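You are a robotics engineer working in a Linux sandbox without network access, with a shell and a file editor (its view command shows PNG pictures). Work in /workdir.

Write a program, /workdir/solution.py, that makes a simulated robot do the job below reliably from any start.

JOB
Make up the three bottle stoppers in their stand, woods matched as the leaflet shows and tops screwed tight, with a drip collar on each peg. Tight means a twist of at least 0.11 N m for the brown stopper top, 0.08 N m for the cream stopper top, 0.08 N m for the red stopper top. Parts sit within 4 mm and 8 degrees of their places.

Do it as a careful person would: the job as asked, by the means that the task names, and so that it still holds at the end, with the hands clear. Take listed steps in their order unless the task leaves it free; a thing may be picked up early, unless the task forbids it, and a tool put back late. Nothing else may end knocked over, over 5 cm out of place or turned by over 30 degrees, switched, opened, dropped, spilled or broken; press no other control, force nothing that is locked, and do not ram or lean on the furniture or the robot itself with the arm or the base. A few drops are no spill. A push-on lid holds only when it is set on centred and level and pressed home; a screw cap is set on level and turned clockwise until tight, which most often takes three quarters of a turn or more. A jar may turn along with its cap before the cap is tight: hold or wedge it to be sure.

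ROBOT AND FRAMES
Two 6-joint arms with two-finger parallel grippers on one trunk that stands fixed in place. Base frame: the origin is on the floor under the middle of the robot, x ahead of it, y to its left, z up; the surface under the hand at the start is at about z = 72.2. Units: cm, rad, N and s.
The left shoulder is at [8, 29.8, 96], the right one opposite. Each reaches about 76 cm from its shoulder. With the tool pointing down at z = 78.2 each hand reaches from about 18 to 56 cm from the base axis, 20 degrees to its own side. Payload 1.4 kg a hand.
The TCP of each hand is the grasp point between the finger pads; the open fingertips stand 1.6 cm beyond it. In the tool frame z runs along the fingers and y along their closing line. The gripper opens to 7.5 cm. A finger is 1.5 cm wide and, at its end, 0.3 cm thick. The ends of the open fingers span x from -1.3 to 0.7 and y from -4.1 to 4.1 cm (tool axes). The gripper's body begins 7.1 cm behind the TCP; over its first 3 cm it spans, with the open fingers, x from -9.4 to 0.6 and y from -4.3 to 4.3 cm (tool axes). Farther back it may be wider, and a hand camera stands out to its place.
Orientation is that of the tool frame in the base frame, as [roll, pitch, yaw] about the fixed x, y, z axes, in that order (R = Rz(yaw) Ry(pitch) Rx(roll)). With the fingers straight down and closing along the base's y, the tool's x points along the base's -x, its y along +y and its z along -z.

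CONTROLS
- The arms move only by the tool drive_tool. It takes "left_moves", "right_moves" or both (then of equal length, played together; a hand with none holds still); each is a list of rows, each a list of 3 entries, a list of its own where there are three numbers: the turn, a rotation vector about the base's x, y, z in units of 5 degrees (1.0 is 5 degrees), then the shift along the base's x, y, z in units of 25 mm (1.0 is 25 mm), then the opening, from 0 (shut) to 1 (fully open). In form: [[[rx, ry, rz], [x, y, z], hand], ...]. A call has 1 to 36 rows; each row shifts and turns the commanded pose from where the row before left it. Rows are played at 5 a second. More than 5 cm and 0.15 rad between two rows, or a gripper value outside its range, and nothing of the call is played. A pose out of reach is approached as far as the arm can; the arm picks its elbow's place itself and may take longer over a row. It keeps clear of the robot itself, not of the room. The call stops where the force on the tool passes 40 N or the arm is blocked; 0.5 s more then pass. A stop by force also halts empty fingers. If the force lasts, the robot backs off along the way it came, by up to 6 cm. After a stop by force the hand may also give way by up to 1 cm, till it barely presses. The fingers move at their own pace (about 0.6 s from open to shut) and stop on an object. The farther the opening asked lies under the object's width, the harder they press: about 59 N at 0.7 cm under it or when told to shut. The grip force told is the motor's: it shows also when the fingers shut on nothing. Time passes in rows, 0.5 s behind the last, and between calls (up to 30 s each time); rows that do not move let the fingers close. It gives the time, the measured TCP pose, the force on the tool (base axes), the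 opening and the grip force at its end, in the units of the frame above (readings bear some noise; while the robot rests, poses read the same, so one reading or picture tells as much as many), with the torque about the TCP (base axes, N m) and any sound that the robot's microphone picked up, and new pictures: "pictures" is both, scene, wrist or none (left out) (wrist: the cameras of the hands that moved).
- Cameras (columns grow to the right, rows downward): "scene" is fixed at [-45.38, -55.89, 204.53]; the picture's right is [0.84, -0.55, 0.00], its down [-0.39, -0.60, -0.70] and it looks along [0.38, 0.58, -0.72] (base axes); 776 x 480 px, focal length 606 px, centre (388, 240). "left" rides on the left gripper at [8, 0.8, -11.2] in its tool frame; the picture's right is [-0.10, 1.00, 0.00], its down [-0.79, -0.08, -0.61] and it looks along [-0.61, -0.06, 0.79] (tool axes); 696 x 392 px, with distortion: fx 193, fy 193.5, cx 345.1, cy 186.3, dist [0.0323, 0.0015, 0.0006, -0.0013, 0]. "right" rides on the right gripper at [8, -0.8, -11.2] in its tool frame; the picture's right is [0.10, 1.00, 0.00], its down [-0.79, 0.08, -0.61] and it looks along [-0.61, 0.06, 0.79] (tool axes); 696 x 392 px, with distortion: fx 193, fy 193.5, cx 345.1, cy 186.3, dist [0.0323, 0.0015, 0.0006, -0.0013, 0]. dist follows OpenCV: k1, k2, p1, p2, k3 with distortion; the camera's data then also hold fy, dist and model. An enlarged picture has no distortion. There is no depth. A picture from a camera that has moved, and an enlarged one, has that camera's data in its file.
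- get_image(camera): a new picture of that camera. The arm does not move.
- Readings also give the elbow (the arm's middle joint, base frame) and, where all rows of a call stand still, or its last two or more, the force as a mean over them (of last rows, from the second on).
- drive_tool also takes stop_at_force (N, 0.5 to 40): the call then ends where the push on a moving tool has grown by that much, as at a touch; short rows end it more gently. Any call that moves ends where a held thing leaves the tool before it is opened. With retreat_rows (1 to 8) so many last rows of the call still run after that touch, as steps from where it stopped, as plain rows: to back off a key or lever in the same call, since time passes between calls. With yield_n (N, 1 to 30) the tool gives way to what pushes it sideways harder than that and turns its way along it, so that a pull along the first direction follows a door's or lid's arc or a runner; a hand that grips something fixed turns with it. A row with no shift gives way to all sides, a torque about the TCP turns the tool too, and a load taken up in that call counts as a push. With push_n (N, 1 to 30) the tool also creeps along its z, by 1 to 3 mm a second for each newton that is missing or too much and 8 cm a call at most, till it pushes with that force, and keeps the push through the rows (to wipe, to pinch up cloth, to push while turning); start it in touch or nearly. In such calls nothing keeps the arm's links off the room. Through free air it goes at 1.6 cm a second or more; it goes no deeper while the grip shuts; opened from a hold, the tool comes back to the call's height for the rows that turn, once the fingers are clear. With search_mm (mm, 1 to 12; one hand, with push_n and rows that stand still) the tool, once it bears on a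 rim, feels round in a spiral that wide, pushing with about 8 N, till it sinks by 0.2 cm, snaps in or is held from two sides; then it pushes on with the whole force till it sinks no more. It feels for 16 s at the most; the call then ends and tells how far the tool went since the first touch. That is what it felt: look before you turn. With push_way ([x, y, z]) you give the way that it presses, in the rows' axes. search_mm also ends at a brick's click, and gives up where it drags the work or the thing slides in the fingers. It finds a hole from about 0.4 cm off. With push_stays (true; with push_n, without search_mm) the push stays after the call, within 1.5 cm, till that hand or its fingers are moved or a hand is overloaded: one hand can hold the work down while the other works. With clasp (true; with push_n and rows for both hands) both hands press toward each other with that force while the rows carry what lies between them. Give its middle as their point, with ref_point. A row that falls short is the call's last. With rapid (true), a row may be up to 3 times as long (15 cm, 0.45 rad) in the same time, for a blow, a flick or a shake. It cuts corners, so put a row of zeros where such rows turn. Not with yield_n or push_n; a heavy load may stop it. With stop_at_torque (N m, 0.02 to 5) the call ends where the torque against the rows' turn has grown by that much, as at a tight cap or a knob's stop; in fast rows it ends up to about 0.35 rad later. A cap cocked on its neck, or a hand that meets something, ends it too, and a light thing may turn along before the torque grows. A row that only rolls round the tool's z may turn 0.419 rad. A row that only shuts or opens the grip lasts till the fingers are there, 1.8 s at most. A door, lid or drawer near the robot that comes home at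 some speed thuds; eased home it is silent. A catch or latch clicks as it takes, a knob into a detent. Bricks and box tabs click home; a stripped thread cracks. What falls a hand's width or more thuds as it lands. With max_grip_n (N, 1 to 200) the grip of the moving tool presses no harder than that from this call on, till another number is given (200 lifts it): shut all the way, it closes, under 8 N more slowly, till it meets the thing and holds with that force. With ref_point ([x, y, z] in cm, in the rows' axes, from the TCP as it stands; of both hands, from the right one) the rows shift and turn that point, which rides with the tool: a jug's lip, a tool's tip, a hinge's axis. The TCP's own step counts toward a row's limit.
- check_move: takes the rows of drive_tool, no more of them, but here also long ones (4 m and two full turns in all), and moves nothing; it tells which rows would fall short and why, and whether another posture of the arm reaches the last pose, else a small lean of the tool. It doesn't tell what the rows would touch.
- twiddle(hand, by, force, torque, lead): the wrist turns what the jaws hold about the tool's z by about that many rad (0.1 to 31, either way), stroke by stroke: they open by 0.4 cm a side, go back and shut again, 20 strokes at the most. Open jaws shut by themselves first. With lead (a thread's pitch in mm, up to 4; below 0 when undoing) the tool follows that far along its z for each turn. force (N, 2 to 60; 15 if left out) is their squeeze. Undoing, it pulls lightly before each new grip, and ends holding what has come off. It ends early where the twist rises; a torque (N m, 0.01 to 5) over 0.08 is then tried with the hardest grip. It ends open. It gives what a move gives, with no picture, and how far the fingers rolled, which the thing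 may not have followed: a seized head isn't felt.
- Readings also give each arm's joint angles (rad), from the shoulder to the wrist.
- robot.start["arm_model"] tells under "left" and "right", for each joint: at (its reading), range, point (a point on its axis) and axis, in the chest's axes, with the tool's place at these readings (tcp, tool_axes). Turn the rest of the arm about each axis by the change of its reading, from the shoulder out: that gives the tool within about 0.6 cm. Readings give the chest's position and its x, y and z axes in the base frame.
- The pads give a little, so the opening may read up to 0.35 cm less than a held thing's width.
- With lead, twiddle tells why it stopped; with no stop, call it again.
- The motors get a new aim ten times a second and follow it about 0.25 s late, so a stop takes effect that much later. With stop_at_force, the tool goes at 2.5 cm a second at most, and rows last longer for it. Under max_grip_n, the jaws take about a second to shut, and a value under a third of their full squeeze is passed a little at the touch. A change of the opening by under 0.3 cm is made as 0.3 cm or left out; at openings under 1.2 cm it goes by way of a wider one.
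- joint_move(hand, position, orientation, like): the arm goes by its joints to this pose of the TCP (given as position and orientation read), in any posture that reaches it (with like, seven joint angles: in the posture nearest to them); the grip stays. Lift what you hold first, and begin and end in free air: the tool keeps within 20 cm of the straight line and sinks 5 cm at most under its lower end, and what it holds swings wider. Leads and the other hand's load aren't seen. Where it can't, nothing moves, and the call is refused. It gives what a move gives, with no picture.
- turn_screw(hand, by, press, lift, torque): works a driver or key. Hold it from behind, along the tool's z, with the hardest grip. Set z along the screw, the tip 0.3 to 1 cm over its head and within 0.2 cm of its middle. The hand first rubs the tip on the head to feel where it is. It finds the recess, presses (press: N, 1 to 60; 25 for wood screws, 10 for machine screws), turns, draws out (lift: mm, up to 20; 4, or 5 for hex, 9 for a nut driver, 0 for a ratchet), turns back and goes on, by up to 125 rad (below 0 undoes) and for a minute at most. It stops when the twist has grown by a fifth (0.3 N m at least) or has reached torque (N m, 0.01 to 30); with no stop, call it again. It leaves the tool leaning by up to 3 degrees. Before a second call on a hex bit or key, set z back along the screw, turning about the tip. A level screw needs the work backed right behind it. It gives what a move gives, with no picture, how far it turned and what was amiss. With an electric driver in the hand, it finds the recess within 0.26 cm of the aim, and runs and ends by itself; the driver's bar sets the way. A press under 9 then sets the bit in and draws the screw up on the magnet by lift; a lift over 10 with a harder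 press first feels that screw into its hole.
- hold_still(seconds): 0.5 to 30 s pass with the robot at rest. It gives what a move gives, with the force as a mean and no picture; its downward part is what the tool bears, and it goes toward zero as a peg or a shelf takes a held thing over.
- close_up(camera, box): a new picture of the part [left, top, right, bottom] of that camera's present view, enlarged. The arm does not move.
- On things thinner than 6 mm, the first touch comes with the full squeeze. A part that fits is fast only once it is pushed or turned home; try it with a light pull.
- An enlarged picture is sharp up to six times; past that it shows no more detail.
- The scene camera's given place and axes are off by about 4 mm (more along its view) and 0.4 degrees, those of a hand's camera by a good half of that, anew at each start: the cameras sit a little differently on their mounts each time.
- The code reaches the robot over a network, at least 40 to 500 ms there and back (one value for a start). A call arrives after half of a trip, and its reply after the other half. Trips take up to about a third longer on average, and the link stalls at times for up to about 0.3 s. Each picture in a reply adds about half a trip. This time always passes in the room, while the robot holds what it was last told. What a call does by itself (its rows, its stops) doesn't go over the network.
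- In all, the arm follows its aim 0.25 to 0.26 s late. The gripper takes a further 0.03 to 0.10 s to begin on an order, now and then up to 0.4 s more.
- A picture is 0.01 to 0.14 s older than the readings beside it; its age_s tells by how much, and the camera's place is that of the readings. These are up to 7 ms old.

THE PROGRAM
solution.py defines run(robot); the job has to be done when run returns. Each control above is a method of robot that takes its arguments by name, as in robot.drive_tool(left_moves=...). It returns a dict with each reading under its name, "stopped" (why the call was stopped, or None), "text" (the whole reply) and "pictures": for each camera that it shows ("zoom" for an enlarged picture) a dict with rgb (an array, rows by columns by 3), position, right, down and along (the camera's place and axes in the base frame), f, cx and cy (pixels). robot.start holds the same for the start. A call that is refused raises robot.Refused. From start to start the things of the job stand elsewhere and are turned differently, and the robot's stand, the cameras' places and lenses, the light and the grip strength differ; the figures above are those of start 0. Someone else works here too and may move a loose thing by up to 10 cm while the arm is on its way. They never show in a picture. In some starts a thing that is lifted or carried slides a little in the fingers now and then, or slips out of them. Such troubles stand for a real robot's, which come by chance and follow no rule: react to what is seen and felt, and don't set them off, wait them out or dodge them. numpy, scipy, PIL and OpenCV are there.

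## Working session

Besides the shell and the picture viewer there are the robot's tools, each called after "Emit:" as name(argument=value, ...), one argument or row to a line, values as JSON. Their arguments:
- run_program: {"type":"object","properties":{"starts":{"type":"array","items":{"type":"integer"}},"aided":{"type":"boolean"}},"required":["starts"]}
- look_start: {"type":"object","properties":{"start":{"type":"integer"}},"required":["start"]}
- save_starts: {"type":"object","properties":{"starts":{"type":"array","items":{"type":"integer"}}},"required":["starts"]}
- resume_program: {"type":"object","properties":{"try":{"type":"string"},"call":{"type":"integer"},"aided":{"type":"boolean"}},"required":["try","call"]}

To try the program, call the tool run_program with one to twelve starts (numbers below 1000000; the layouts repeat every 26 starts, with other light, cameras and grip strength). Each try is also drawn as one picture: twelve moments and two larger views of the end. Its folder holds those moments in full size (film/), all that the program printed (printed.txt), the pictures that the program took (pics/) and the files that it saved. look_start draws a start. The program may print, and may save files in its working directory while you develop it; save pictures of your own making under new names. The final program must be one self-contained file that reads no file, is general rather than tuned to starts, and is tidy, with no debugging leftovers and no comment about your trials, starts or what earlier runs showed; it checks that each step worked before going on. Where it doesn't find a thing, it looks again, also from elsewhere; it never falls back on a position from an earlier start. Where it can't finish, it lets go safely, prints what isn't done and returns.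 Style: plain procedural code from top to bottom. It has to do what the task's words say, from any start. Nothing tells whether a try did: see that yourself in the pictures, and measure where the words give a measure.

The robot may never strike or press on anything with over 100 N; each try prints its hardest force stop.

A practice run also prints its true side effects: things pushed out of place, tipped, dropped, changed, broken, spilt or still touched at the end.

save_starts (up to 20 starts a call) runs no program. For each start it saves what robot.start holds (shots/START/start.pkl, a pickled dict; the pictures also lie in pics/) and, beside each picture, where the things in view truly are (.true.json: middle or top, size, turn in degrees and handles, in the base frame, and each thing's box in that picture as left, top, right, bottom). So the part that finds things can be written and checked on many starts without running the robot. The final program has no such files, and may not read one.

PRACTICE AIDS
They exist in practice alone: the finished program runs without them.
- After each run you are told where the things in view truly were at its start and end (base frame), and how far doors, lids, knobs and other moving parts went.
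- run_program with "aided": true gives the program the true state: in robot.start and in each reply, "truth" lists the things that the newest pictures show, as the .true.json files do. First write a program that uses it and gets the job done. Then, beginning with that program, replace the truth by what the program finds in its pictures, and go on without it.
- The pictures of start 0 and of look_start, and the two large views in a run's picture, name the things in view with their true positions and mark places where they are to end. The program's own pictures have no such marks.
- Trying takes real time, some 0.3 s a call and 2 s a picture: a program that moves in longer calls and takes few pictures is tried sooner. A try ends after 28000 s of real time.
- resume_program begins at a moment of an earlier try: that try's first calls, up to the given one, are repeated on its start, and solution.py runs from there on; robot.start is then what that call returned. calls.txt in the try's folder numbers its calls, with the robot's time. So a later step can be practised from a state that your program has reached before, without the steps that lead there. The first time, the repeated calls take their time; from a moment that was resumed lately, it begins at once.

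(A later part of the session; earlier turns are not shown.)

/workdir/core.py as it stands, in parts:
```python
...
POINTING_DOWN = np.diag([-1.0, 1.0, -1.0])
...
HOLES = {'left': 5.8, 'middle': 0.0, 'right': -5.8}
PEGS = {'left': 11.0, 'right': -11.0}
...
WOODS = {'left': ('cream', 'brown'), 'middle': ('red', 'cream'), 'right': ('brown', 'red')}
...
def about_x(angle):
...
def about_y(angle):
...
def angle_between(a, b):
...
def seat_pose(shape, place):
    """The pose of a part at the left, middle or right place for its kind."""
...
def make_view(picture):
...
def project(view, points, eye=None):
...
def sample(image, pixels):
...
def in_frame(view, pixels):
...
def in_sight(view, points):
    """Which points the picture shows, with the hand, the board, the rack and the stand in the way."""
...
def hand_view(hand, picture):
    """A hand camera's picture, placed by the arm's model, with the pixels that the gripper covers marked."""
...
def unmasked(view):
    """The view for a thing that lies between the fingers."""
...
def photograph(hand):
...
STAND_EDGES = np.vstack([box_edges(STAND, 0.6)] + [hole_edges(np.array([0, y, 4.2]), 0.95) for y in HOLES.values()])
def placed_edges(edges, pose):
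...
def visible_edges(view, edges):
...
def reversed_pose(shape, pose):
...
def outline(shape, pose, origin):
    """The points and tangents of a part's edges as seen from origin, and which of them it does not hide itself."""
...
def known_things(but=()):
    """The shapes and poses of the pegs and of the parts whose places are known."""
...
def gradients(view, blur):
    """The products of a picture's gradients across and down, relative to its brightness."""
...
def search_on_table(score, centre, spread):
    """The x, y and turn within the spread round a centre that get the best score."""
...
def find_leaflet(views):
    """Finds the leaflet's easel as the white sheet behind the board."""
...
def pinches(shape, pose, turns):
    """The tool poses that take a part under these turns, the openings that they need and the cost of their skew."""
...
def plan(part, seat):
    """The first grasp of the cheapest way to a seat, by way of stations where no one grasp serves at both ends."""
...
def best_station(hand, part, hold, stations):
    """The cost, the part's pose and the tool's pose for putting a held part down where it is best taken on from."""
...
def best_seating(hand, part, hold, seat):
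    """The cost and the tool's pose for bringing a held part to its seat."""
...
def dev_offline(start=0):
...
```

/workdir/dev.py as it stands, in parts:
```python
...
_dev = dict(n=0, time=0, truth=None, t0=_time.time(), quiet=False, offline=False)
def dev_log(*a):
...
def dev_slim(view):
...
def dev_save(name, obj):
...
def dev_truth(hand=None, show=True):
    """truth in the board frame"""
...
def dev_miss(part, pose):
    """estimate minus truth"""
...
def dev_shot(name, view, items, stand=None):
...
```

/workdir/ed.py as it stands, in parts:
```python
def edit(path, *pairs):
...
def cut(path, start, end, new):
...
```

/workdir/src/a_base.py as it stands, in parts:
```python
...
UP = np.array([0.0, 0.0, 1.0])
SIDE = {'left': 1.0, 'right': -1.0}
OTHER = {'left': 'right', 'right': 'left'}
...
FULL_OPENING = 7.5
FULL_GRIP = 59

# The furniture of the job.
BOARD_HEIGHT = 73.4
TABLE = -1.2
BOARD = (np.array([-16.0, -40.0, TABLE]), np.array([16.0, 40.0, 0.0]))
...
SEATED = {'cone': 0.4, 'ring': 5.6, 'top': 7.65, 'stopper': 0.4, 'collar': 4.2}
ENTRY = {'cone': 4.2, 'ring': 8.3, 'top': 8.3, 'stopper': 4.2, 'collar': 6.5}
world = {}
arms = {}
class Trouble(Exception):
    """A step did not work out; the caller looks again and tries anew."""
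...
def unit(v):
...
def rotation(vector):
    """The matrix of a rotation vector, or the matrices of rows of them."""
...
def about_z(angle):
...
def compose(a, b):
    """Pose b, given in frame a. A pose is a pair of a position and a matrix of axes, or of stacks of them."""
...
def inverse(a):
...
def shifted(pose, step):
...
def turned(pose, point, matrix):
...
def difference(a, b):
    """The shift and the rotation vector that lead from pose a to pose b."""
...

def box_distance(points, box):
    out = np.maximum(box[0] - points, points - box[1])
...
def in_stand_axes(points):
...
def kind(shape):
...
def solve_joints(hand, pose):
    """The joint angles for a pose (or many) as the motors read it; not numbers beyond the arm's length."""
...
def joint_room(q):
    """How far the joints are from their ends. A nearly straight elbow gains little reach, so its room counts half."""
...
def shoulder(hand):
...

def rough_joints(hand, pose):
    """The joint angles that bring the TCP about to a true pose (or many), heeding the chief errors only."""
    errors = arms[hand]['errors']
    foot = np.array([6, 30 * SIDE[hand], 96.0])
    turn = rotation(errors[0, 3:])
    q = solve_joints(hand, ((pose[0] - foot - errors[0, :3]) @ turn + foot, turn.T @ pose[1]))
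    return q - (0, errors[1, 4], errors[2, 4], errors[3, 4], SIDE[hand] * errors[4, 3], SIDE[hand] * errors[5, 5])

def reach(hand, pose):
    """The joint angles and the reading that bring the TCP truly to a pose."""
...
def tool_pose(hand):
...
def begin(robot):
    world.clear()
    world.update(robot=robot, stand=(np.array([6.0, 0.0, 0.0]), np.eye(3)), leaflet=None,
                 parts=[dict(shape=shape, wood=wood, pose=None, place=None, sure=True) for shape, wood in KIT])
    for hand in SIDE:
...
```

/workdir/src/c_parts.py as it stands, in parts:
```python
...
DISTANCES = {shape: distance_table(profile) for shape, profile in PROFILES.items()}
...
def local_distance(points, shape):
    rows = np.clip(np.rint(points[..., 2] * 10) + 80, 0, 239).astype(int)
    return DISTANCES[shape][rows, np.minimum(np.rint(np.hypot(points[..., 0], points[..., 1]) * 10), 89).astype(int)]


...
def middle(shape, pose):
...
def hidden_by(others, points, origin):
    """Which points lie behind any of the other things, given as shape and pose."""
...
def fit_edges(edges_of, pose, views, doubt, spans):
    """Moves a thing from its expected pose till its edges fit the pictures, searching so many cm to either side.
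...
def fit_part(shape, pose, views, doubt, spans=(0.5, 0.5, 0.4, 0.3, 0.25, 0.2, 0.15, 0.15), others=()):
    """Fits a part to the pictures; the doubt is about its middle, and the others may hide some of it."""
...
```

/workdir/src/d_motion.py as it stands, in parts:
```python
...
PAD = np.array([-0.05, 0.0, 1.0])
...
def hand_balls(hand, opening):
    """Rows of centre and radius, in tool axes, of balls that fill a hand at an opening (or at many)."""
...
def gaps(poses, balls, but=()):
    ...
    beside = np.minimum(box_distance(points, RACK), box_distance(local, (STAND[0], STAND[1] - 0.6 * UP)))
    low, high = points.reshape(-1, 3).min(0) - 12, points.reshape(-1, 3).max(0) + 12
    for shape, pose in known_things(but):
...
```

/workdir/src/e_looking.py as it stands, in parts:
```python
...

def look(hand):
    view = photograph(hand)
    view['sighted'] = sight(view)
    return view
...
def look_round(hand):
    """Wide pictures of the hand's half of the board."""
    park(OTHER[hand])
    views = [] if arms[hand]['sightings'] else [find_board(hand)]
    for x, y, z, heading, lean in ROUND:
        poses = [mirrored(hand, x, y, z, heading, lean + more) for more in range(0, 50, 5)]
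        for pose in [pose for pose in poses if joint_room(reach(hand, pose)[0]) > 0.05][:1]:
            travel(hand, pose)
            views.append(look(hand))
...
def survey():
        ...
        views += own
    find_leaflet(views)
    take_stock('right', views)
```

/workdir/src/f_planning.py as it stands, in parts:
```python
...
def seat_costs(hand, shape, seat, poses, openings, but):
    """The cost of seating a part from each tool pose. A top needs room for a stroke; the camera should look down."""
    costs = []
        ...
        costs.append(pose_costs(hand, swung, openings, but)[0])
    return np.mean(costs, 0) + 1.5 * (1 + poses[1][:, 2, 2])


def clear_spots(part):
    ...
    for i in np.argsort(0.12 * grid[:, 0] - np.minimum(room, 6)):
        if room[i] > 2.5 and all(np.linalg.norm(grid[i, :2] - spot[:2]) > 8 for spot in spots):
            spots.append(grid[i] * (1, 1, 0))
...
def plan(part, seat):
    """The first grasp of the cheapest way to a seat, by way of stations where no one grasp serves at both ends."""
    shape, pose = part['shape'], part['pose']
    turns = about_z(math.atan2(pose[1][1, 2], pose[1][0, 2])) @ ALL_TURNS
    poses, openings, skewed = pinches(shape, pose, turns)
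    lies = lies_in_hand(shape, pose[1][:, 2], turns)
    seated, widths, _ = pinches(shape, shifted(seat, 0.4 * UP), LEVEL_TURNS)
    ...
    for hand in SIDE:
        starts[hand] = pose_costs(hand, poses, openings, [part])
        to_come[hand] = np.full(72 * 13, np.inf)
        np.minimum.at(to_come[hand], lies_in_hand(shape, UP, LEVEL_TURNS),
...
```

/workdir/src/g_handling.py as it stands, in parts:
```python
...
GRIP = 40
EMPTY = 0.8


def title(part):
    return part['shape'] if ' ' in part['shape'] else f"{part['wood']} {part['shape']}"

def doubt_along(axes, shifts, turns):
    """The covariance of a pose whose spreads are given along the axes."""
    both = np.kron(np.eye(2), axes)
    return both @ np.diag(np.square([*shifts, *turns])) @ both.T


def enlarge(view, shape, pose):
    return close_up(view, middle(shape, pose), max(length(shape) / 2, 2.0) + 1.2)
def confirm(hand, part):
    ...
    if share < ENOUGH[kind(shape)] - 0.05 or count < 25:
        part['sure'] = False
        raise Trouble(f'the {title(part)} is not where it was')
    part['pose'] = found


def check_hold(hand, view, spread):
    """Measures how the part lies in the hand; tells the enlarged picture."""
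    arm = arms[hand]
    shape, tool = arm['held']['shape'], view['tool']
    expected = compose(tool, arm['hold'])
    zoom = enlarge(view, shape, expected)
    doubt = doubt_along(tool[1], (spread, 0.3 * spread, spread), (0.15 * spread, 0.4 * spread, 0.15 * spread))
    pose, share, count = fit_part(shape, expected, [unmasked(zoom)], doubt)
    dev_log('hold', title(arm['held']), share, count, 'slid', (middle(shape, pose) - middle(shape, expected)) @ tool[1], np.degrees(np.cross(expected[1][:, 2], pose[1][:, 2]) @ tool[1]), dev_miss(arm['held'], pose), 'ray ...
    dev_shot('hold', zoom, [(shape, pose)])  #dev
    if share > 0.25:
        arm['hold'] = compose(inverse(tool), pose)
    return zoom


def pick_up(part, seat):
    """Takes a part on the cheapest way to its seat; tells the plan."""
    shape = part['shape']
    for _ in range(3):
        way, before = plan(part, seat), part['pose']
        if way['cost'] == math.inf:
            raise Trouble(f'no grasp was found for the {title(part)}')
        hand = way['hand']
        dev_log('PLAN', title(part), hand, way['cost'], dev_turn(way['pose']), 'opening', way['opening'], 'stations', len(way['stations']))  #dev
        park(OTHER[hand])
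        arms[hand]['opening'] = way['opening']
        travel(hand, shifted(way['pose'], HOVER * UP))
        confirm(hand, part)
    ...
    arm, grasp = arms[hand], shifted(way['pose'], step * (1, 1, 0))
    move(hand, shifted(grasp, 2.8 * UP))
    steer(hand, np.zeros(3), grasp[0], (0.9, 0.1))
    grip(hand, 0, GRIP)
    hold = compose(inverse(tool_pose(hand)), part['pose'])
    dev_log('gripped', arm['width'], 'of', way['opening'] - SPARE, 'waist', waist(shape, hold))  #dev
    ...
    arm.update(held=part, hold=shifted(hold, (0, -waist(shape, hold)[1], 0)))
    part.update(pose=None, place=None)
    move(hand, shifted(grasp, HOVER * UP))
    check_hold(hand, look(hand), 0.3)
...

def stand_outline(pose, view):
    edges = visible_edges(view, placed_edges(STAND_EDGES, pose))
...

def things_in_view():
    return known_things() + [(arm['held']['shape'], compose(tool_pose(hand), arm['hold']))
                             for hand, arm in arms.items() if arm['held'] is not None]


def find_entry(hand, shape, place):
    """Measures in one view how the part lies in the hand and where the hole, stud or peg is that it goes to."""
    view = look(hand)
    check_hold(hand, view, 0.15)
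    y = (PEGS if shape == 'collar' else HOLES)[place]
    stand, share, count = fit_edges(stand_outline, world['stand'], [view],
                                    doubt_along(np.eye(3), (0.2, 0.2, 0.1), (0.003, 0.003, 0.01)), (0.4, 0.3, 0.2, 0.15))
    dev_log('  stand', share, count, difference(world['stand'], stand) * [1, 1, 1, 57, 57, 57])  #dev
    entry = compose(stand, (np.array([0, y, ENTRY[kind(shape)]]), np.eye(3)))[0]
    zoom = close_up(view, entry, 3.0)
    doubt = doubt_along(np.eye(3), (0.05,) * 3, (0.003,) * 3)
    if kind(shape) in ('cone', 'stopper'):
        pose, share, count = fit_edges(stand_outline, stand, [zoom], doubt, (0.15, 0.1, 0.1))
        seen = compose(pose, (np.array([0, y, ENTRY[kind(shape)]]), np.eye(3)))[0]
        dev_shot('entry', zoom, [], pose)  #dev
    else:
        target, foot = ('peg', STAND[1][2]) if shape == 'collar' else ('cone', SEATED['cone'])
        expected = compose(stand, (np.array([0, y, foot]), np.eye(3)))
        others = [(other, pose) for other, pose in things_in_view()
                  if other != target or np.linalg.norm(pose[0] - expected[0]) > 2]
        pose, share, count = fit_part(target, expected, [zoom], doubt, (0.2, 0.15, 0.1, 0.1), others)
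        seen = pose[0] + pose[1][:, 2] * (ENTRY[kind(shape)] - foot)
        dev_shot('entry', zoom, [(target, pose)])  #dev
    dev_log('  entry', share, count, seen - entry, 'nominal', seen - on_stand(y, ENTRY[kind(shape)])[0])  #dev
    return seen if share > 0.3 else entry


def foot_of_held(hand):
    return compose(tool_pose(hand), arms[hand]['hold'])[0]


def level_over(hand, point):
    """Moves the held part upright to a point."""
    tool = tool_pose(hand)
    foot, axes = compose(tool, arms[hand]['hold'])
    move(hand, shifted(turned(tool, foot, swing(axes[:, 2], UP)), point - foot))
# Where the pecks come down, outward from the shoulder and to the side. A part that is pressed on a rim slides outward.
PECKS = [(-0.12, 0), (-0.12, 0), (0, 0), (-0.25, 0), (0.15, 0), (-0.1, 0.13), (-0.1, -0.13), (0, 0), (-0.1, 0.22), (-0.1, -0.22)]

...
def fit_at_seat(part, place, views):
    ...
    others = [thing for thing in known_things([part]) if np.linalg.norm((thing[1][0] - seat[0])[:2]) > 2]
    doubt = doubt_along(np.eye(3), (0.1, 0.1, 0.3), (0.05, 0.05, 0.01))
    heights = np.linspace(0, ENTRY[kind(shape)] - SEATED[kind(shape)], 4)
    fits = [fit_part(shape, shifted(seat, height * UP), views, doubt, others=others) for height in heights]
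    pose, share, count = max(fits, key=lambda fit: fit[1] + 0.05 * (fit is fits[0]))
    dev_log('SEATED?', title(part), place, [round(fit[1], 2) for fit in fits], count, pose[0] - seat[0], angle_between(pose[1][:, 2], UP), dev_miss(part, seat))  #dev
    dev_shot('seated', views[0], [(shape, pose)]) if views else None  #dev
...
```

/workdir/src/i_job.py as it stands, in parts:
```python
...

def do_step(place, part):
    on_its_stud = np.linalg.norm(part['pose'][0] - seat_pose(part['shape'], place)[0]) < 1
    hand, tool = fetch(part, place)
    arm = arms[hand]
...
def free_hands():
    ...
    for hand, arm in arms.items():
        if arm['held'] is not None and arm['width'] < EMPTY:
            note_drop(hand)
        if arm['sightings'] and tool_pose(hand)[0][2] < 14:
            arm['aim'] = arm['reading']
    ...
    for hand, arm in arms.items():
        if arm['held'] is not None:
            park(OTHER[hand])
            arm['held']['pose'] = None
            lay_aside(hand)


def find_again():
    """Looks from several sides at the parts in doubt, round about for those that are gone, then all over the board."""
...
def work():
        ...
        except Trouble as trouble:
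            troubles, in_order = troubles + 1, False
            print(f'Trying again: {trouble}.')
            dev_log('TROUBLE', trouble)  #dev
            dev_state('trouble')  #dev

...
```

```bash
cd /workdir && cat ed.py && cat > e1.py <<'EOF'
from ed import *
edit('src/a_base.py',
 ("""FULL_GRIP = 59
""", """FULL_GRIP = 59
# In the base frame: the beam that bears the arms, and how thick a shoulder is.
BEAM = (np.array([-30.0, -43.0, 0.0]), np.array([16.0, 43.0, 85.5]))
SHOULDER_RADIUS = 5.5
"""),
 ("""def rough_joints(hand, pose):
    \"\"\"The joint angles that bring the TCP about to a true pose (or many), heeding the chief errors only.\"\"\"
    errors = arms[hand]['errors']
    foot = np.array([6, 30 * SIDE[hand], 96.0])
    turn = rotation(errors[0, 3:])
    q = solve_joints(hand, ((pose[0] - foot - errors[0, :3]) @ turn + foot, turn.T @ pose[1]))
""", """def in_base_frame(hand, points):
    return (points - shoulder(hand)) @ rotation(arms[hand]['errors'][0, 3:]) + (6, 30 * SIDE[hand], 96.0)


def body_distance(points):
    \"\"\"How far points are from the robot's beam and shoulders.\"\"\"
    points = in_base_frame('left', points)
    x, y, z = np.moveaxis(points, -1, 0)
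    to_shoulder = np.hypot(np.hypot(x - 6, np.abs(y) - 30), np.maximum(z - 96, 0)) - SHOULDER_RADIUS
    return np.minimum(box_distance(points, BEAM), to_shoulder)


def rough_joints(hand, pose):
    \"\"\"The joint angles that bring the TCP about to a true pose (or many), heeding the chief errors only.\"\"\"
    errors = arms[hand]['errors']
    q = solve_joints(hand, (in_base_frame(hand, pose[0]), rotation(-errors[0, 3:]) @ pose[1]))
"""),
 ("""    world.update(robot=robot, stand=(np.array([6.0, 0.0, 0.0]), np.eye(3)), leaflet=None,
""", """    world.update(robot=robot, stand=(np.array([6.0, 0.0, 0.0]), np.eye(3)), leaflet=None, surveys=0, failed=[], grasp=None,
"""))
edit('src/c_parts.py',
 ("""    return DISTANCES[shape][rows, np.minimum(np.rint(np.hypot(points[..., 0], points[..., 1]) * 10), 89).astype(int)]
""", """    radius = np.hypot(points[..., 0], points[..., 1])
    return DISTANCES[shape][rows, np.minimum(np.rint(radius * 10), 89).astype(int)] + np.maximum(radius - 8.9, 0)
"""))
edit('src/d_motion.py',
 ("""    low, high = points.reshape""", """    beside = np.minimum(beside, body_distance(points) - 1.5)
    low, high = points.reshape"""))
edit('src/f_planning.py',
 ("""    return np.mean(costs, 0) + 1.5 * (1 + poses[1][:, 2, 2])
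""", """    return np.mean(costs, 0) + 1.5 * (1 + poses[1][:, 2, 2]) + 30 * np.maximum(poses[1][:, 2, 0], 0) ** 2
"""),
 ("""A top needs room for a stroke; the camera should look down.""", """A top needs room for a stroke; the camera should look aslant."""),
 ("""        starts[hand] = pose_costs(hand, poses, openings, [part])
""", """        costs, short = pose_costs(hand, poses, openings, [part])
        for axes in [axes for other, taker, axes in world['failed'] if other is part and taker == hand]:
            costs = costs + 4 * np.exp(5 * (np.einsum('ijk,jk->i', turns, axes) - 3))
        starts[hand] = costs, short
"""),
 ("""    \"\"\"The first grasp of the cheapest way to a seat, by way of stations where no one grasp serves at both ends.\"\"\"
""", """    \"\"\"The first grasp of the cheapest way to a seat, by way of stations where no one grasp serves at both ends.

    Grasps like those that have failed on the part cost more.
    \"\"\"
"""),
 ("room[i] > 2.5 and", "room[i] > 2.0 and"))

edit('src/e_looking.py',
 ("""def look(hand):
    view = photograph(hand)
""", """def things_in_view():
    return known_things() + [(arm['held']['shape'], compose(tool_pose(hand), arm['hold']))
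                             for hand, arm in arms.items() if arm['held'] is not None]


def stand_outline(pose, view):
    edges = visible_edges(view, placed_edges(STAND_EDGES, pose))
    edges = edges[~hidden_by(things_in_view(), edges[:, :3], view['eye'][0])]
    return edges[:, :3], edges[:, 3:6]


def search_stand(view, spread):
    \"\"\"The pose within a spread of x, y and turn in which the stand lays its edges on the strongest gradients.\"\"\"
    points, tangents = stand_outline(world['stand'], view)
    ends = in_stand_axes(np.array([points, points + 0.02 * tangents]))[:, None]
    tensors = gradients(view, 1.5)

    def poses(trials):
        return compose(world['stand'], (trials * (1, 1, 0), about_z(trials[..., 2])))

    def score(trials):
        places, axes = poses(trials)
        pixels, ahead = project(view, places[:, None] + ends @ np.swapaxes(axes, 1, 2))
        y, x = np.moveaxis(unit(ahead - pixels) * (-1, 1), -1, 0)
        tensor = sample(tensors, pixels)
        across = np.sqrt(np.abs(tensor[..., 0] * x * x + 2 * tensor[..., 1] * x * y + tensor[..., 2] * y * y))
        return (across / (across + 7) * in_frame(view, pixels)).mean(1) - 0.01 * np.linalg.norm(trials * (1, 1, 10), axis=1)

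    return poses(search_on_table(score, np.zeros(3), np.array(spread))[0])


def follow_stand(view):
    \"\"\"The stand is loose: where the picture shows it off its place, it is found anew, with all that sits in it.\"\"\"
    old = world['stand']
    if len(stand_outline(old, view)[0]) < 35 or np.linalg.norm(view['eye'][0] - old[0]) > 32:
        return
    doubt = doubt_along(np.eye(3), (0.2, 0.2, 0.08), (0.003, 0.003, 0.02))
    for spread in (None, (2, 2, 0.15), (11, 11, 0.4)):
        start = search_stand(view, spread) if spread else old
        pose, share, count = fit_edges(stand_outline, start, [view], doubt, (0.4, 0.3, 0.2, 0.15, 0.15))
        dev_log('  follow', spread, share, count, difference(old, pose) * [1, 1, 1, 57, 57, 57]) if spread or share < 0.65 else None  #dev
        if share > 0.65 and count >= 35:
            break
    else:
        return
    new = pose[0] * (1, 1, 0), about_z(math.atan2(pose[1][1, 0], pose[1][0, 0]))
    shown = stand_outline(new, view)[0]
    if np.linalg.norm(in_stand_axes(shown) - (shown - new[0]) @ new[1], axis=1).mean() > 0.3:
        dev_log('STAND', new[0], math.degrees(math.atan2(new[1][1, 0], new[1][0, 0])), share, count, dev_stand())  #dev
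        for part in world['parts']:
            if part['pose'] is not None and (np.abs(in_stand_axes(part['pose'][0])) < (1, 12, 9)).all():
                part['pose'] = compose(new, compose(inverse(old), part['pose']))
        world['stand'] = new


def look(hand):
    view = photograph(hand)
    if len(arms[hand]['sightings']) > len(ROUND):
        follow_stand(view)
"""),
 ("""    \"\"\"Wide pictures of the hand's half of the board.\"\"\"
""", """    \"\"\"Wide pictures of the hand's half of the board, from other places in each survey.\"\"\"
"""),
 ("""    for x, y, z, heading, lean in ROUND:
        poses = [mirrored(hand, x, y, z, heading, lean + more) for more in range(0, 50, 5)]
        for pose in [pose for pose in poses if joint_room(reach(hand, pose)[0]) > 0.05][:1]:
""", """    for x, y, z, heading, lean in ROUND + math.sin(2 * world['surveys']) * np.array([2, 4, 0, 25, 0]):
        poses = [mirrored(hand, x, y, z, heading, lean + more) for more in range(0, 50, 5)]
        for pose in [pose for pose in poses if joint_room(reach(hand, pose)[0]) > 0.05
                     and gaps(pose, hand_balls(hand, FULL_OPENING))[1] > 0.5][:1]:
"""),
 ("""    find_leaflet(views)
""", """    world['surveys'] += 1
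    find_leaflet(views)
"""))
cut('src/g_handling.py', "def stand_outline", "def find_entry", "")
cut('src/g_handling.py', "def doubt_along", "def enlarge", "")
edit('src/a_base.py', ("def box_distance(", '''def doubt_along(axes, shifts, turns):
    """The covariance of a pose whose spreads are given along the axes."""
    both = np.kron(np.eye(2), axes)
    return both @ np.diag(np.square([*shifts, *turns])) @ both.T


def box_distance('''))
cut('src/g_handling.py', "def check_hold", "def pick_up", '''def check_hold(hand, view, spread):
    """Measures how the part lies in the hand; a larger slide or turn has to fit clearly better. Tells the enlarged picture."""
    arm = arms[hand]
    shape, tool = arm['held']['shape'], view['tool']
    expected = compose(tool, arm['hold'])
    zoom = enlarge(view, shape, expected)
    lean = 0.01 if shape in REVERSIBLE else 0.4 * spread
    doubt = doubt_along(tool[1], (spread, 0.3 * spread, spread), (0.4 * lean, lean, 0.4 * lean))
    slides = [(0, 0, 0)] + SLIDES
    starts = [shifted(turned(expected, tool[0] + tool[1] @ PAD, rotation(tool[1][:, 1] * turn)), tool[1] @ (x, 0, z))
              for x, z, turn in slides]
    fits = [fit_part(shape, start, [unmasked(zoom)], doubt) for start in starts]
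    pose, share, count = max(fits, key=lambda fit: fit[1] * fit[2] * (1.25 if fit is fits[0] else 1))
    dev_keep('hold', zoom, shape=shape, expected=expected, spread=spread, tool=tool)  #dev
    dev_log('SLID', [round(float(fit[1] * fit[2])) for fit in fits]) if pose is not fits[0][0] else None  #dev
    dev_log('hold', title(arm['held']), share, count, 'slid', (middle(shape, pose) - middle(shape, expected)) @ tool[1], np.degrees(np.cross(expected[1][:, 2], pose[1][:, 2]) @ tool[1]), dev_miss(arm['held'], pose), 'ray', unit(pose[0] - view['eye'][0]))  #dev
    dev_shot('hold', zoom, [(shape, pose)])  #dev
    if share > 0.25:
        arm['hold'] = compose(inverse(tool), pose)
    return zoom


''')
edit('src/g_handling.py',
 ("EMPTY = 0.8\n", """EMPTY = 0.8
# The ways that a part may have moved between the pads: along the tool's x and z, and round the closing line.
SLIDES = [(0.7, 0, 0), (-0.7, 0, 0), (0, 0.8, 0), (0, 0, 0.15), (0, 0, -0.15), (0, 0, 0.35), (0, 0, -0.35)]
"""),
 ("""        park(OTHER[hand])
        arms[hand]['opening'] = way['opening']
""", """        world['grasp'] = part, hand, way['pose'][1]
        park(OTHER[hand])
        arms[hand]['opening'] = way['opening']
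"""),
 ("""    move(hand, shifted(grasp, 2.8 * UP))
    steer(hand, np.zeros(3), grasp[0], (0.9, 0.1))
    grip(hand, 0, GRIP)
""", """    part['sure'] = False
    move(hand, shifted(grasp, 2.8 * UP))
    steer(hand, np.zeros(3), grasp[0], (0.9, 0.1))
    if np.linalg.norm(tool_pose(hand)[0] - grasp[0]) > 0.7:
        raise Trouble(f'the fingers did not get down to the {title(part)}')
    grip(hand, 0, GRIP)
"""),
 ("""        part['sure'] = False
        grip(hand, way['opening'])
        raise""", """        raise"""),
 ("part.update(pose=None, place=None)\n    move", "part.update(pose=None, place=None, sure=True)\n    move"),
 ("""    doubt = doubt_along(np.eye(3), (0.1, 0.1, 0.3), (0.05, 0.05, 0.01))
    heights = np.linspace(0, ENTRY[kind(shape)] - SEATED[kind(shape)], 4)
    fits = [fit_part(shape, shifted(seat, height * UP), views, doubt, others=others) for height in heights]
    pose, share, count = max(fits, key=lambda fit: fit[1] + 0.05 * (fit is fits[0]))
""", """    snug = doubt_along(np.eye(3), (0.1, 0.1, 0.05), (0.01, 0.01, 0.01))
    askew = doubt_along(np.eye(3), (0.1, 0.1, 0.3), (0.05, 0.05, 0.01))
    fits = [fit_part(shape, seat, views, snug, others=others)]
    fits += [fit_part(shape, shifted(seat, height * UP), views, askew, others=others)
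             for height in np.linspace(0, ENTRY[kind(shape)] - SEATED[kind(shape)], 4)]
    pose, share, count = max(fits, key=lambda fit: fit[1] + 0.12 * (fit is fits[0]))
    dev_keep('seat', views[0], shape=shape, seat=seat, others=others, stand=world['stand']) if views else None  #dev
"""),
 ("""PECKS = [(-0.12, 0), (-0.12, 0), (0, 0), (-0.25, 0), (0.15, 0), (-0.1, 0.13), (-0.1, -0.13), (0, 0), (-0.1, 0.22), (-0.1, -0.22)]""",
  """PECKS = [(-0.12, 0), (-0.12, 0), (-0.15, -0.13), (-0.15, 0.13), (0.08, 0), (-0.3, 0), (-0.12, -0.23), (-0.12, 0.23), (0.1, -0.12),
         (0.1, 0.12)]"""))
edit('src/i_job.py',
 ("""        if arm['held'] is not None and arm['width'] < EMPTY:
            note_drop(hand)
""", """        if arm['held'] is not None:
            grip(hand, 0, GRIP)
            if arm['width'] < EMPTY:
                note_drop(hand)
        elif arm['opening'] == 0:
            grip(hand, min(arm['width'] + SPARE, FULL_OPENING))
"""),
 ("""            troubles, in_order = troubles + 1, False
""", """            troubles, in_order = troubles + 1, False
            world['failed'] += [world['grasp']] if world['grasp'] else []
            world['grasp'] = None
"""),
 ("""            do_step(place, part)
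""", """            do_step(place, part)
            world['grasp'] = None
"""))
open('dev.py','a').write('''
def dev_stand():
    try: return [f"true {t['c'][:2]} {t['yaw']}" for t in dev_truth() if t['name'].endswith('stand')]
    except Exception: return ''
def dev_keep(name, view, **data):
    if _dev['offline']: return
    v = dev_slim(view); v['rgb'] = cv2.imencode('.jpg', view['rgb'], [cv2.IMWRITE_JPEG_QUALITY, 97])[1]
    try: T = dev_truth()
    except Exception: T = None
    dev_save('k%04d_%s' % (_dev['n'], name), dict(data, view=v, truth=T))
''')
EOF
python e1.py && python build.py && python t11.py | awk '{print $1, $NF}' | tr '\n' ';' | cut -c1-900
```

```text
def edit(path, *pairs):
    s = open(path).read()
    for a, b in pairs:
        assert s.count(a) == 1, (path, a, s.count(a))
        s = s.replace(a, b)
    open(path, 'w').write(s)
def cut(path, start, end, new):
    s = open(path).read()
    a = s.index(start); b = s.index(end, a) if end else len(s)
    open(path, 'w').write(s[:a] + new + s[b:])
7 0.])];82 0.0;82 0.0;82 inf;82 inf;82 0.0;82 inf;82 0.0;60 0.0;60 0.0;60 0.0;60 0.48993378092588385;60 0.0;60 inf;60 0.0;45 0.0;45 0.0;45 0.0;45 0.3827340620945696;45 0.0;45 inf;45 0.0;20 0.0;20 0.0;20 0.0;20 0.7026424944447732;20 0.0;20 inf;20 0.0;0 0.0;0 0.0;0 inf;0 inf;0 0.0;0 inf;0 0.0;
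```

```bash
cd /workdir && export OMP_NUM_THREADS=1 && ls runs/028_start2/pics | sed -n '1,3p;$p'; ls runs/028_start2/pics | wc -l; ls runs/028_start2/s0* | head -12; cat runs/028_start2/pics/$(ls runs/028_start2/pics | grep right.*json | tail -1) | head -c 700
```

```text
000_left.json
000_left.png
000_right.json
742_zoom.png
526
runs/028_start2/s0083_found.pkl
runs/028_start2/s0110_steel_cone.pkl
runs/028_start2/s0140_steel_cone.pkl
runs/028_start2/s0167_steel_cone.pkl
runs/028_start2/s0195_brown_ring.pkl
runs/028_start2/s0223_red_ring.pkl
runs/028_start2/s0226_trouble.pkl
runs/028_start2/s0251_found.pkl
runs/028_start2/s0287_cream_ring.pkl
runs/028_start2/s0544_trouble.pkl
runs/028_start2/s0650_trouble.pkl
runs/028_start2/s0652_trouble.pkl
{"position": [35.56, 2.65, 91.88], "right": [-0.1178, 0.9684, -0.2202], "down": [0.095, 0.2317, 0.9682], "along": [0.9885, 0.0932, -0.1193], "f": 193.0, "cx": 345.1, "cy": 186.3, "fy": 193.5, "dist": [0.0323, 0.0015, 0.0006, -0.0013, 0], "model": "radial", "age_s": 0.03}
```

```bash
cd /workdir && export OMP_NUM_THREADS=1 && cat > t14.py <<'EOF'
from core import *
from core import _dev
from t11 import load
import glob, json, time
def pic_view(path, hand):
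    j=json.load(open(path[:-4]+'.json')); j['rgb']=cv2.imread(path)[...,::-1].copy()
    S=arms[hand]['sample view']; mount=compose(inverse(S['reading']),S['given'])
    arms[hand]['reading']=compose(make_view(j)['eye'],inverse(mount)); arms[hand]['q']=solve_joints(hand,arms[hand]['reading'])
    return hand_view(hand,j)
if __name__=='__main__':
  for p in sorted(glob.glob('runs/028_start2/pics/*_right.png')):
    n=int(p.split('/')[-1][:3])
    if n<330 or n>560: continue
    load('runs/028_start2/s0287_cream_ring.pkl'); arms['right']['width']=3.4
    v=pic_view(p,'right'); t=time.time(); print(n,len(stand_outline(world['stand'],v)[0]),round(np.linalg.norm(v['eye'][0]-world['stand'][0])),end=' '); follow_stand(v); print(round(time.time()-t,1))
EOF
python t14.py | cut -c1-150
```

```text
332 45 20 0.0
336 53 18 0.0
356 54 19 STAND [6.23 0.17 0.  ] -0.21 0.89 53 []
0.0
376 53 19 0.0
397 51 19 0.0
409 88 22 0.0
414 42 49 0.0
425 42 49 0.0
477 43 49 0.0
480 31 21 0.0
484 33 21 0.0
508 50 24   follow None 0.13 49 [-0.02 -0.35 -0.06  0.01  0.   -0.94]
  follow (2, 2, 0.15) 0.79 58 [-0.95 -0.35  0.   -0.   -0.06  3.3 ]
STAND [ 5.05 -0.35  0.  ] 3.32 0.79 58 []
0.4
529 46 24   follow None 0.28 48 [ 0.26 -0.23  0.06  0.02 -0.06  0.54]
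  follow (2, 2, 0.15) 0.82 49 [-1.11 -0.17 -0.01  0.01 -0.03  3.5 ]
STAND [ 4.89 -0.17 -0.  ] 3.52 0.82 49 []
0.3
548 40 24   follow None 0.12 38 [-0.07 -0.27 -0.06  0.01 -0.   -0.84]
  follow (2, 2, 0.15) 0.69 48 [ 0.8  -0.34  0.02  0.03 -0.07 -0.48]
STAND [ 6.8  -0.34  0.  ] -0.48 0.69 48 []
0.2
```

```bash
cd /workdir && export OMP_NUM_THREADS=1 && cat > e2.py <<'EOF'
from ed import *
cut('src/e_looking.py', "def stand_outline", "def search_stand", '''def carried(place, stand):
    """Where a thing at this pose gets to when the stand is moved."""
    on_it = (np.abs(in_stand_axes(place[0])) < (1, 12, 9)).all()
    return compose(stand, compose(inverse(world['stand']), place)) if on_it else place


def stand_outline(pose, view):
    """The points and tangents of the edges that the stand and its pegs would show at a pose."""
    origin = view['eye'][0]
    things = [(shape, carried(place, pose)) for shape, place in things_in_view()]
    edges = visible_edges(view, placed_edges(STAND_EDGES, pose))[:, :6]
    edges = edges[~hidden_by(things, edges[:, :3], origin)]
    for peg in things[:len(PEGS)]:
        points, tangents, shown = outline(*peg, origin)
        shown &= in_sight(view, points) & ~hidden_by(things[len(PEGS):], points, origin)
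        edges = np.vstack([edges, np.c_[points, tangents][shown][::2]])
    return edges[:, :3], edges[:, 3:]


''')
edit('src/e_looking.py', ("""            if part['pose'] is not None and (np.abs(in_stand_axes(part['pose'][0])) < (1, 12, 9)).all():
                part['pose'] = compose(new, compose(inverse(old), part['pose']))
""", """            if part['pose'] is not None:
                part['pose'] = carried(part['pose'], new)
"""), ("if spread or share < 0.65 else None", "if spread or share < 0.65 or _dev['offline'] else None"))
EOF
python e2.py; python build.py; sed -i 's/n<330 or n>560/n<330 or n>700/' t14.py; python t14.py | grep -v '^[0-9.]*$' | cut -c1-150
```

```text
332 78 20   follow None 0.86 78 [ 0.23 -0.16  0.    0.02 -0.01 -0.27]
STAND [ 6.23 -0.16  0.  ] -0.27 0.86 78 []
336 83 18   follow None 0.76 84 [ 0.24 -0.15  0.04  0.05 -0.02 -0.36]
STAND [ 6.24 -0.15  0.  ] -0.36 0.76 84 []
356 84 19   follow None 0.79 82 [ 0.25 -0.23 -0.02  0.05 -0.01 -0.23]
STAND [ 6.25 -0.23 -0.  ] -0.23 0.79 82 []
376 83 19   follow None 0.79 82 [ 0.09 -0.05  0.04  0.06 -0.04  0.05]
397 82 19   follow None 0.81 82 [ 0.08 -0.05 -0.03  0.03  0.01  0.02]
409 163 22   follow None 0.7 161 [-0.13 -0.13  0.01  0.23 -0.17  0.42]
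414 70 49 0.0
425 70 49 0.0
477 72 49 0.0
480 68 21   follow None 0.23 67 [-0.23 -0.07 -0.09 -0.01  0.02 -0.84]
  follow (2, 2, 0.15) 0.68 61 [-1.21 -0.48 -0.04 -0.03  0.09  2.89]
STAND [ 4.79 -0.48 -0.  ] 2.91 0.68 61 []
484 70 21   follow None 0.07 42 [-0.04 -0.07 -0.02 -0.02 -0.01  0.46]
  follow (2, 2, 0.15) 0.67 61 [-1.25 -0.5  -0.04 -0.03  0.1   3.09]
STAND [ 4.75 -0.5  -0.  ] 3.11 0.67 61 []
508 96 24   follow None 0.12 89 [-0.02  0.19  0.01  0.06 -0.01 -1.43]
  follow (2, 2, 0.15) 0.75 86 [-0.94 -0.4   0.01  0.15 -0.    3.45]
STAND [ 5.06 -0.4   0.  ] 3.47 0.75 86 []
529 85 24   follow None 0.18 83 [ 0.23 -0.32  0.11  0.03 -0.09  0.35]
  follow (2, 2, 0.15) 0.74 74 [-1.15 -0.24  0.05  0.07  0.05  3.42]
STAND [ 4.85 -0.24  0.  ] 3.44 0.74 74 []
548 78 24   follow None 0.1 73 [-0.04 -0.21 -0.05  0.   -0.01 -1.04]
  follow (2, 2, 0.15) 0.73 68 [-1.03 -0.3   0.    0.07  0.05  3.35]
STAND [ 4.97 -0.3   0.  ] 3.37 0.73 68 []
568 82 23   follow None 0.38 81 [ 0.37 -0.29  0.13  0.03 -0.09 -0.39]
  follow (2, 2, 0.15) 0.72 74 [-1.15 -0.2   0.02  0.07  0.02  3.43]
STAND [ 4.85 -0.2   0.  ] 3.45 0.72 74 []
588 79 23   follow None 0.1 72 [-0.1  -0.32 -0.07  0.01  0.   -1.18]
  follow (2, 2, 0.15) 0.72 68 [-1.01 -0.33  0.    0.05  0.03  3.29]
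STAND [ 4.99 -0.33  0.  ] 3.3 0.72 68 []
591 79 21   follow None 0.11 77 [ 0.08  0.03 -0.06  0.03 -0.01  0.62]
  follow (2, 2, 0.15) 0.44 42 [-1.05 -0.35 -0.1  -0.01  0.04  3.98]
  follow (11, 11, 0.4) 0.46 41 [-1.02 -0.34 -0.11  0.    0.04  4.1 ]
595 78 21   follow None 0.13 77 [ 0.14 -0.18 -0.06 -0.02  0.01  0.43]
  follow (2, 2, 0.15) 0.56 59 [-1.01 -0.4  -0.1   0.1   0.11  3.92]
  follow (11, 11, 0.4) 0.53 55 [-1.   -0.41 -0.08  0.11  0.05  4.  ]
617 98 24   follow None 0.29 65 [ 0.16 -0.06 -0.09  0.06  0.06 -0.48]
  follow (2, 2, 0.15) 0.67 82 [-0.9  -0.36 -0.04  0.07  0.05  3.34]
STAND [ 5.1  -0.36 -0.  ] 3.36 0.67 82 []
636 73 24   follow None 0.28 76 [ 0.33 -0.36  0.01  0.09 -0.07  0.19]
  follow (2, 2, 0.15) 0.72 72 [-0.98 -0.35 -0.04  0.07  0.07  3.35]
STAND [ 5.02 -0.35 -0.  ] 3.37 0.72 72 []
657 79 23   follow None 0.29 79 [ 0.12 -0.28  0.08  0.07 -0.11 -0.25]
  follow (2, 2, 0.15) 0.67 68 [-0.98 -0.3  -0.09  0.13  0.07  3.48]
STAND [ 5.02 -0.3  -0.  ] 3.5 0.67 68 []
676 79 23   follow None 0.3 79 [ 0.19 -0.26  0.02 -0.   -0.08 -0.57]
  follow (2, 2, 0.15) 0.67 63 [-0.98 -0.27 -0.11  0.16  0.08  3.51]
STAND [ 5.02 -0.27 -0.  ] 3.53 0.67 63 []
697 78 23   follow None 0.12 77 [ 0.03 -0.17  0.03  0.02 -0.06 -1.03]
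  follow (2, 2, 0.15) 0.67 71 [-0.93 -0.36 -0.08  0.12  0.05  3.33]
STAND [ 5.07 -0.36 -0.  ] 3.35 0.67 71 []
699 77 23   follow None 0.15 77 [-0.04 -0.14  0.04  0.06 -0.06 -0.68]
  follow (2, 2, 0.15) 0.67 70 [-0.93 -0.34 -0.07  0.12  0.05  3.3 ]
STAND [ 5.07 -0.34 -0.  ] 3.32 0.67 70 []
```

```bash
cd /workdir && export OMP_NUM_THREADS=1 && python - <<'EOF'
from ed import *
edit('src/e_looking.py', ("share > 0.65 and count >= 35", "share > 0.55 and count >= 40"), (".mean() > 0.3:", ".mean() > 0.45:"), ("if spread or share < 0.65 or _dev['offline'] else None", "if spread or share < 0.55 else None"), ("[0]) < 35 or", "[0]) < 45 or"))
EOF
python build.py; cat > t9.py <<'EOF'
# offline: plan the whole job on cached layouts
from core import *
from core import _dev
import pickle,glob,sys,time
from multiprocessing import Pool
describe=dev_turn
def load(st):
    dev_offline(0); _dev['quiet']=True
    d=pickle.load(open(f'lays/{st}.pkl','rb')); arms.update(d['arms'])
    world.update(parts=[dict(shape=p['shape'],wood=p['wood'],pose=p['pose'],place=None,sure=True) for p in d['parts']],leaflet=d['leaflet'])
def one(st):
    load(st); out=f"{st} B{-arms['left']['errors'][0,:2]}"; t0=time.time()
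    steps=[('cone','steel',k) for k in HOLES][::-1]+[('ring',WOODS[k][0],k) for k in HOLES][::-1]+[(WOODS[k][1]+' top',WOODS[k][1],k) for k in HOLES]+[('collar','red',k) for k in PEGS]
    for shape,wood,place in steps:
        seat=seat_pose(shape,place); P=[p for p in world['parts'] if (p['shape'],p['wood'])==(shape,wood) and p['place'] is None and p['pose'] is not None]
        if not P: out+=f' | {shape} missing'; continue
        way,part=min([(plan(p,seat),p) for p in P],key=lambda w:w[0]['cost'])
        s=f" | {wood[0]}{shape.split()[-1][:3]} {way['cost']:.1f}"; first=way['cost']
        for k in range(4):
            if not np.isfinite(way['cost']): s+=f" at {middle(shape,part['pose'])} base {in_base_frame('left',middle(shape,part['pose']))} ax{part['pose'][1][:,2]}"; break
            hand=way['hand']; hold=compose(inverse(way['pose']),part['pose'])
            if shape in REVERSIBLE and hold[1][2,2]>0: hold=reversed_pose(shape,hold)
            c,tool=best_seating(hand,part,hold,seat)
            b=best_station(hand,part,hold,way['stations'])
            d=f" {hand[0].upper()}[{describe(way['pose'])}"
            if c<=b[0] and np.isfinite(c): s+=d+f">{describe(tool)}]"; break
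            if b[1] is None: s+=d+' STUCK'; break
            s+=d+f">{describe(b[2])} @{b[1][0][:2].round()}]"; part['pose']=b[1]
            if 0<angle_between(b[1][1][:,2],UP)<45: part['pose']=(b[1][0]*(1,1,0),np.eye(3))
            way=plan(part,seat)
        part['pose']=seat; part['place']=place
        if first>float(LIM) or 'STUCK' in s: out+=s
    return out+f' ({time.time()-t0:.0f}s)'
import os; LIM=os.environ.get('LIM',5)
if __name__=='__main__':
    S=[int(a) for a in sys.argv[1:] if a[0]!='-'] or sorted(int(f[5:-4]) for f in glob.glob('lays/*.pkl'))
    for r in Pool(2).imap(one,S): print(r,flush=True)
EOF
timeout 560 python t9.py
```

```text
0 B[39.98  8.7 ] (15s)
1 B[46.88 -0.9 ] (15s)
2 B[41.7  -0.93] (8s)
3 B[41.68 -1.19] (16s)
5 B[41.44 -0.99] (12s)
7 B[41.29 -0.57] (16s)
10 B[41.51 -6.48] (10s)
12 B[46.5   9.15] (9s)
13 B[47.78  4.67] (11s)
14 B[48.14 -5.47] | btop 11.8 R[h75 l42 c-20>h-105 l44 c-17 @[-10. -33.]] R[h-120 l-35>h60 l37] (11s)
15 B[46.23  4.29] (11s)
16 B[42.91  4.08] (16s)
17 B[46.91  3.65] | scon 6.3 L[h24 l30 c-10>h78 l14 @[-12.  30.]] L[h75 l-35>h-0 l56] (12s)
18 B[43.47  3.93] (20s)
19 B[48.04 -0.53] | brin 6.8 L[h24 l45 c10>h-157 l-30 c7 @[-11.  -9.]] R[h-0 l25>h30 l25] (14s)
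20 B[42.15  8.78] | ctop 11.8 R[h43 l44 c-28>h-64 l48 c-15 @[-12. -34.]] R[h-45 l-35>h60 l55] (12s)
22 B[48.71  4.06] | rtop 9.5 R[h7 l50 c10>h-88 l-41 c15 @[  1. -33.]] R[h-0 l35>h60 l35] (13s)
23 B[46.58  3.98] (12s)
24 B[40.59 -1.58] (9s)
25 B[51.26 -1.07] | crin 5.9 L[h-16 l40 c-10>h-12 l74] | ctop inf at [ 19.62 -11.49   0.41] base [ 70.61 -13.07  74.44] ax[-0.29  0.94 -0.16] (12s)
```

```bash
cd /workdir && python - <<'EOF'
import json,glob
for s in (25,14,20,22,19):
    T={}
    for f in glob.glob(f'shots/{s}/pics/*.true.json'):
        j=json.load(open(f)); j=j if isinstance(j,list) else j.get('things',j)
        for t in j: T[(t['name'],tuple(t.get('centre',[0])))]=t
    print(s,'; '.join(f"{n.split()[0]} {n.split()[-1]} {c} t{t.get('tilt')}" for (n,c),t in T.items() if c[0]>60 or 'board' in n))
EOF
```

```text
25 cream ring (69.3, 20.6, 73.8) t36; steel cone (63.5, 24.4, 77.3) t0; cream top (72.0, -12.5, 73.8) t100; stopper board (52.5, -1.0, 74.8) t0
14 brown top (66.5, -1.5, 73.9) t74; stopper board (47.5, -6.0, 74.8) t0
20 cream top (63.6, 2.3, 73.8) t100; stopper board (42.5, 9.0, 74.8) t0
22 red top (72.3, -20.8, 73.9) t87; stopper board (47.5, 4.0, 74.8) t0
19 brown ring (65.3, 22.9, 73.7) t90; wide collar (64.4, -23.2, 74.1) t25; cream top (60.9, -16.4, 75.1) t90
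```

Emit:
look_start(
  start=25,
)

```text
time: 0.0
left_position: [25.25, 47.29, 98.77]
left_orientation: [3.136, 0.004, -3.141]
left_ft_force: [0.8, -1.4, 0.7]
left_ft_torque: [0.0, 0.01, -0.02]
left_width: 7.49
left_gripper_force: 0.0
left_joint angles: [-0.63, 0.073, 0.0, 1.719, 1.344, 1.573, -0.63]
left_elbow: [9.19, 32.29, 122.3]
right_position: [30.19, -14.22, 96.71]
right_orientation: [3.138, -0.003, 3.14]
right_ft_force: [0.4, -0.3, -0.9]
right_ft_torque: [0.02, 0.04, 0.0]
right_width: 7.49
right_gripper_force: 0.1
right_joint angles: [0.503, 0.209, 0.0, 1.646, 1.288, 1.567, 0.504]
right_elbow: [12.63, -26.39, 121.79]
chest position: [0.0, -0.02, 96.0]
chest axes: [[1.0, 0.0, 0.0], [0.0, 1.0, 0.0], [0.0, 0.0, 1.0]]
pictures: runs/030_start25/pics/000_scene.png, runs/030_start25/pics/000_right.png, runs/030_start25/pics/000_left.png
```

View /workdir/runs/030_start25/pics/000_scene.png

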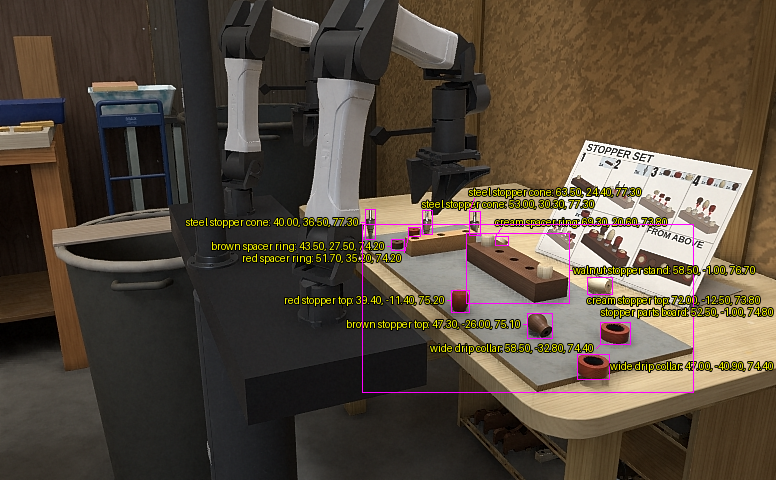

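```bash
cd /workdir && export OMP_NUM_THREADS=1 && cat > t15.py <<'EOF'
from t9 import *
st=int(sys.argv[1]); load(st)
for k in HOLES:
    for shape,wood in (('cone','steel'),('ring',WOODS[k][0])):
        p=[p for p in world['parts'] if (p['shape'],p['wood'])==(shape,wood) and p['place'] is None][0]; p.update(pose=seat_pose(shape,k),place=k)
part=[p for p in world['parts'] if p['shape']==sys.argv[2]][0]; shape,pose=part['shape'],part['pose']
print(world['leaflet'][0], pose[0], pose[1][:,2])
G=np.array(list(itertools.product(range(-40,100,5), range(-40,41,5), range(20,70,2))))
h,c,l=np.radians(G.T); turns=about_z(h)@about_x(c)@about_y(-l)@POINTING_DOWN
poses,op,sk=pinches(shape,pose,turns)
hand='right'
r0,r6,r3=[joint_room(rough_joints(hand,shifted(poses,z*UP))) for z in (0,6,3)]
below,beside=gaps(poses,hand_balls(hand,op),[part]); above=gaps(shifted(poses,2.5*UP),hand_balls(hand,op),[part])[1]
m=np.min([r0*10,r6*10,below+0.35,beside-0.2,above-0.2,np.where(np.isfinite(sk),9,-9)],0)
for i in np.argsort(-m)[:14]: print(G[i],'m',m[i].round(2),'room',r0[i].round(2),r6[i].round(2),'below',below[i].round(2),'beside',beside[i].round(2),above[i].round(2),'skew',sk[i].round(1),'op',op[i].round(1),rough_joints(hand,(poses[0][i],poses[1][i])))
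EOF
python t15.py 25 'cream top'
```

```text
[25.94 -6.04 -0.57] [ 20.31 -13.81   0.8 ] [-0.29  0.94 -0.16]
[20 -5 48] m 0.8 room 0.1 0.08 below 0.45 beside 1.09 1.83 skew 1.7 op 6.4 [ 0.26  1.43  0.61  0.28  1.56 -0.11]
[25 -5 48] m 0.8 room 0.1 0.09 below 0.45 beside 1.11 2.96 skew 1.9 op 6.5 [ 0.25  1.42  0.61  0.28  1.48 -0.18]
[30 -5 48] m 0.71 room 0.08 0.07 below 0.45 beside 1.04 2.77 skew 2.2 op 6.6 [ 0.23  1.44  0.59  0.31  1.41 -0.25]
[15  5 48] m 0.65 room 0.08 0.06 below 0.45 beside 0.92 1.36 skew 2.3 op 6.6 [0.23 1.44 0.58 0.3  1.48 0.06]
[20  0 48] m 0.64 room 0.08 0.06 below 0.5 beside 1.48 2.33 skew 1.9 op 6.5 [ 0.24  1.44  0.58  0.31  1.48 -0.06]
[15 10 48] m 0.6 room 0.07 0.06 below 0.25 beside 1.19 1.54 skew 3.0 op 6.6 [0.21 1.45 0.57 0.3  1.41 0.11]
[ 20 -10  48] m 0.48 room 0.11 0.1 below 0.13 beside 0.71 1.42 skew 1.7 op 6.4 [ 0.29  1.42  0.64  0.26  1.63 -0.16]
[25  0 48] m 0.43 room 0.06 0.04 below 0.5 beside 1.64 3.31 skew 2.1 op 6.6 [ 0.23  1.46  0.54  0.34  1.41 -0.13]
[ 30 -10  46] m 0.41 room 0.06 0.04 below 0.13 beside 0.75 2.63 skew 2.3 op 6.6 [ 0.26  1.45  0.54  0.35  1.49 -0.3 ]
[15  0 48] m 0.39 room 0.08 0.07 below 0.5 beside 0.59 1.18 skew 1.8 op 6.5 [0.26 1.44 0.58 0.3  1.56 0.01]
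[20  5 48] m 0.38 room 0.06 0.04 below 0.45 beside 1.86 2.58 skew 2.3 op 6.6 [ 0.22  1.46  0.53  0.34  1.41 -0.01]
[ 25 -10  48] m 0.37 room 0.12 0.12 below 0.12 beside 0.57 2.58 skew 1.9 op 6.5 [ 0.27  1.4   0.67  0.24  1.55 -0.23]
[35 -5 48] m 0.37 room 0.05 0.04 below 0.45 beside 1.0 2.68 skew 2.7 op 6.6 [ 0.22  1.46  0.53  0.35  1.33 -0.32]
[15 15 48] m 0.34 room 0.06 0.05 below -0.01 beside 1.42 1.7 skew 3.8 op 6.6 [0.19 1.46 0.55 0.31 1.33 0.16]
```

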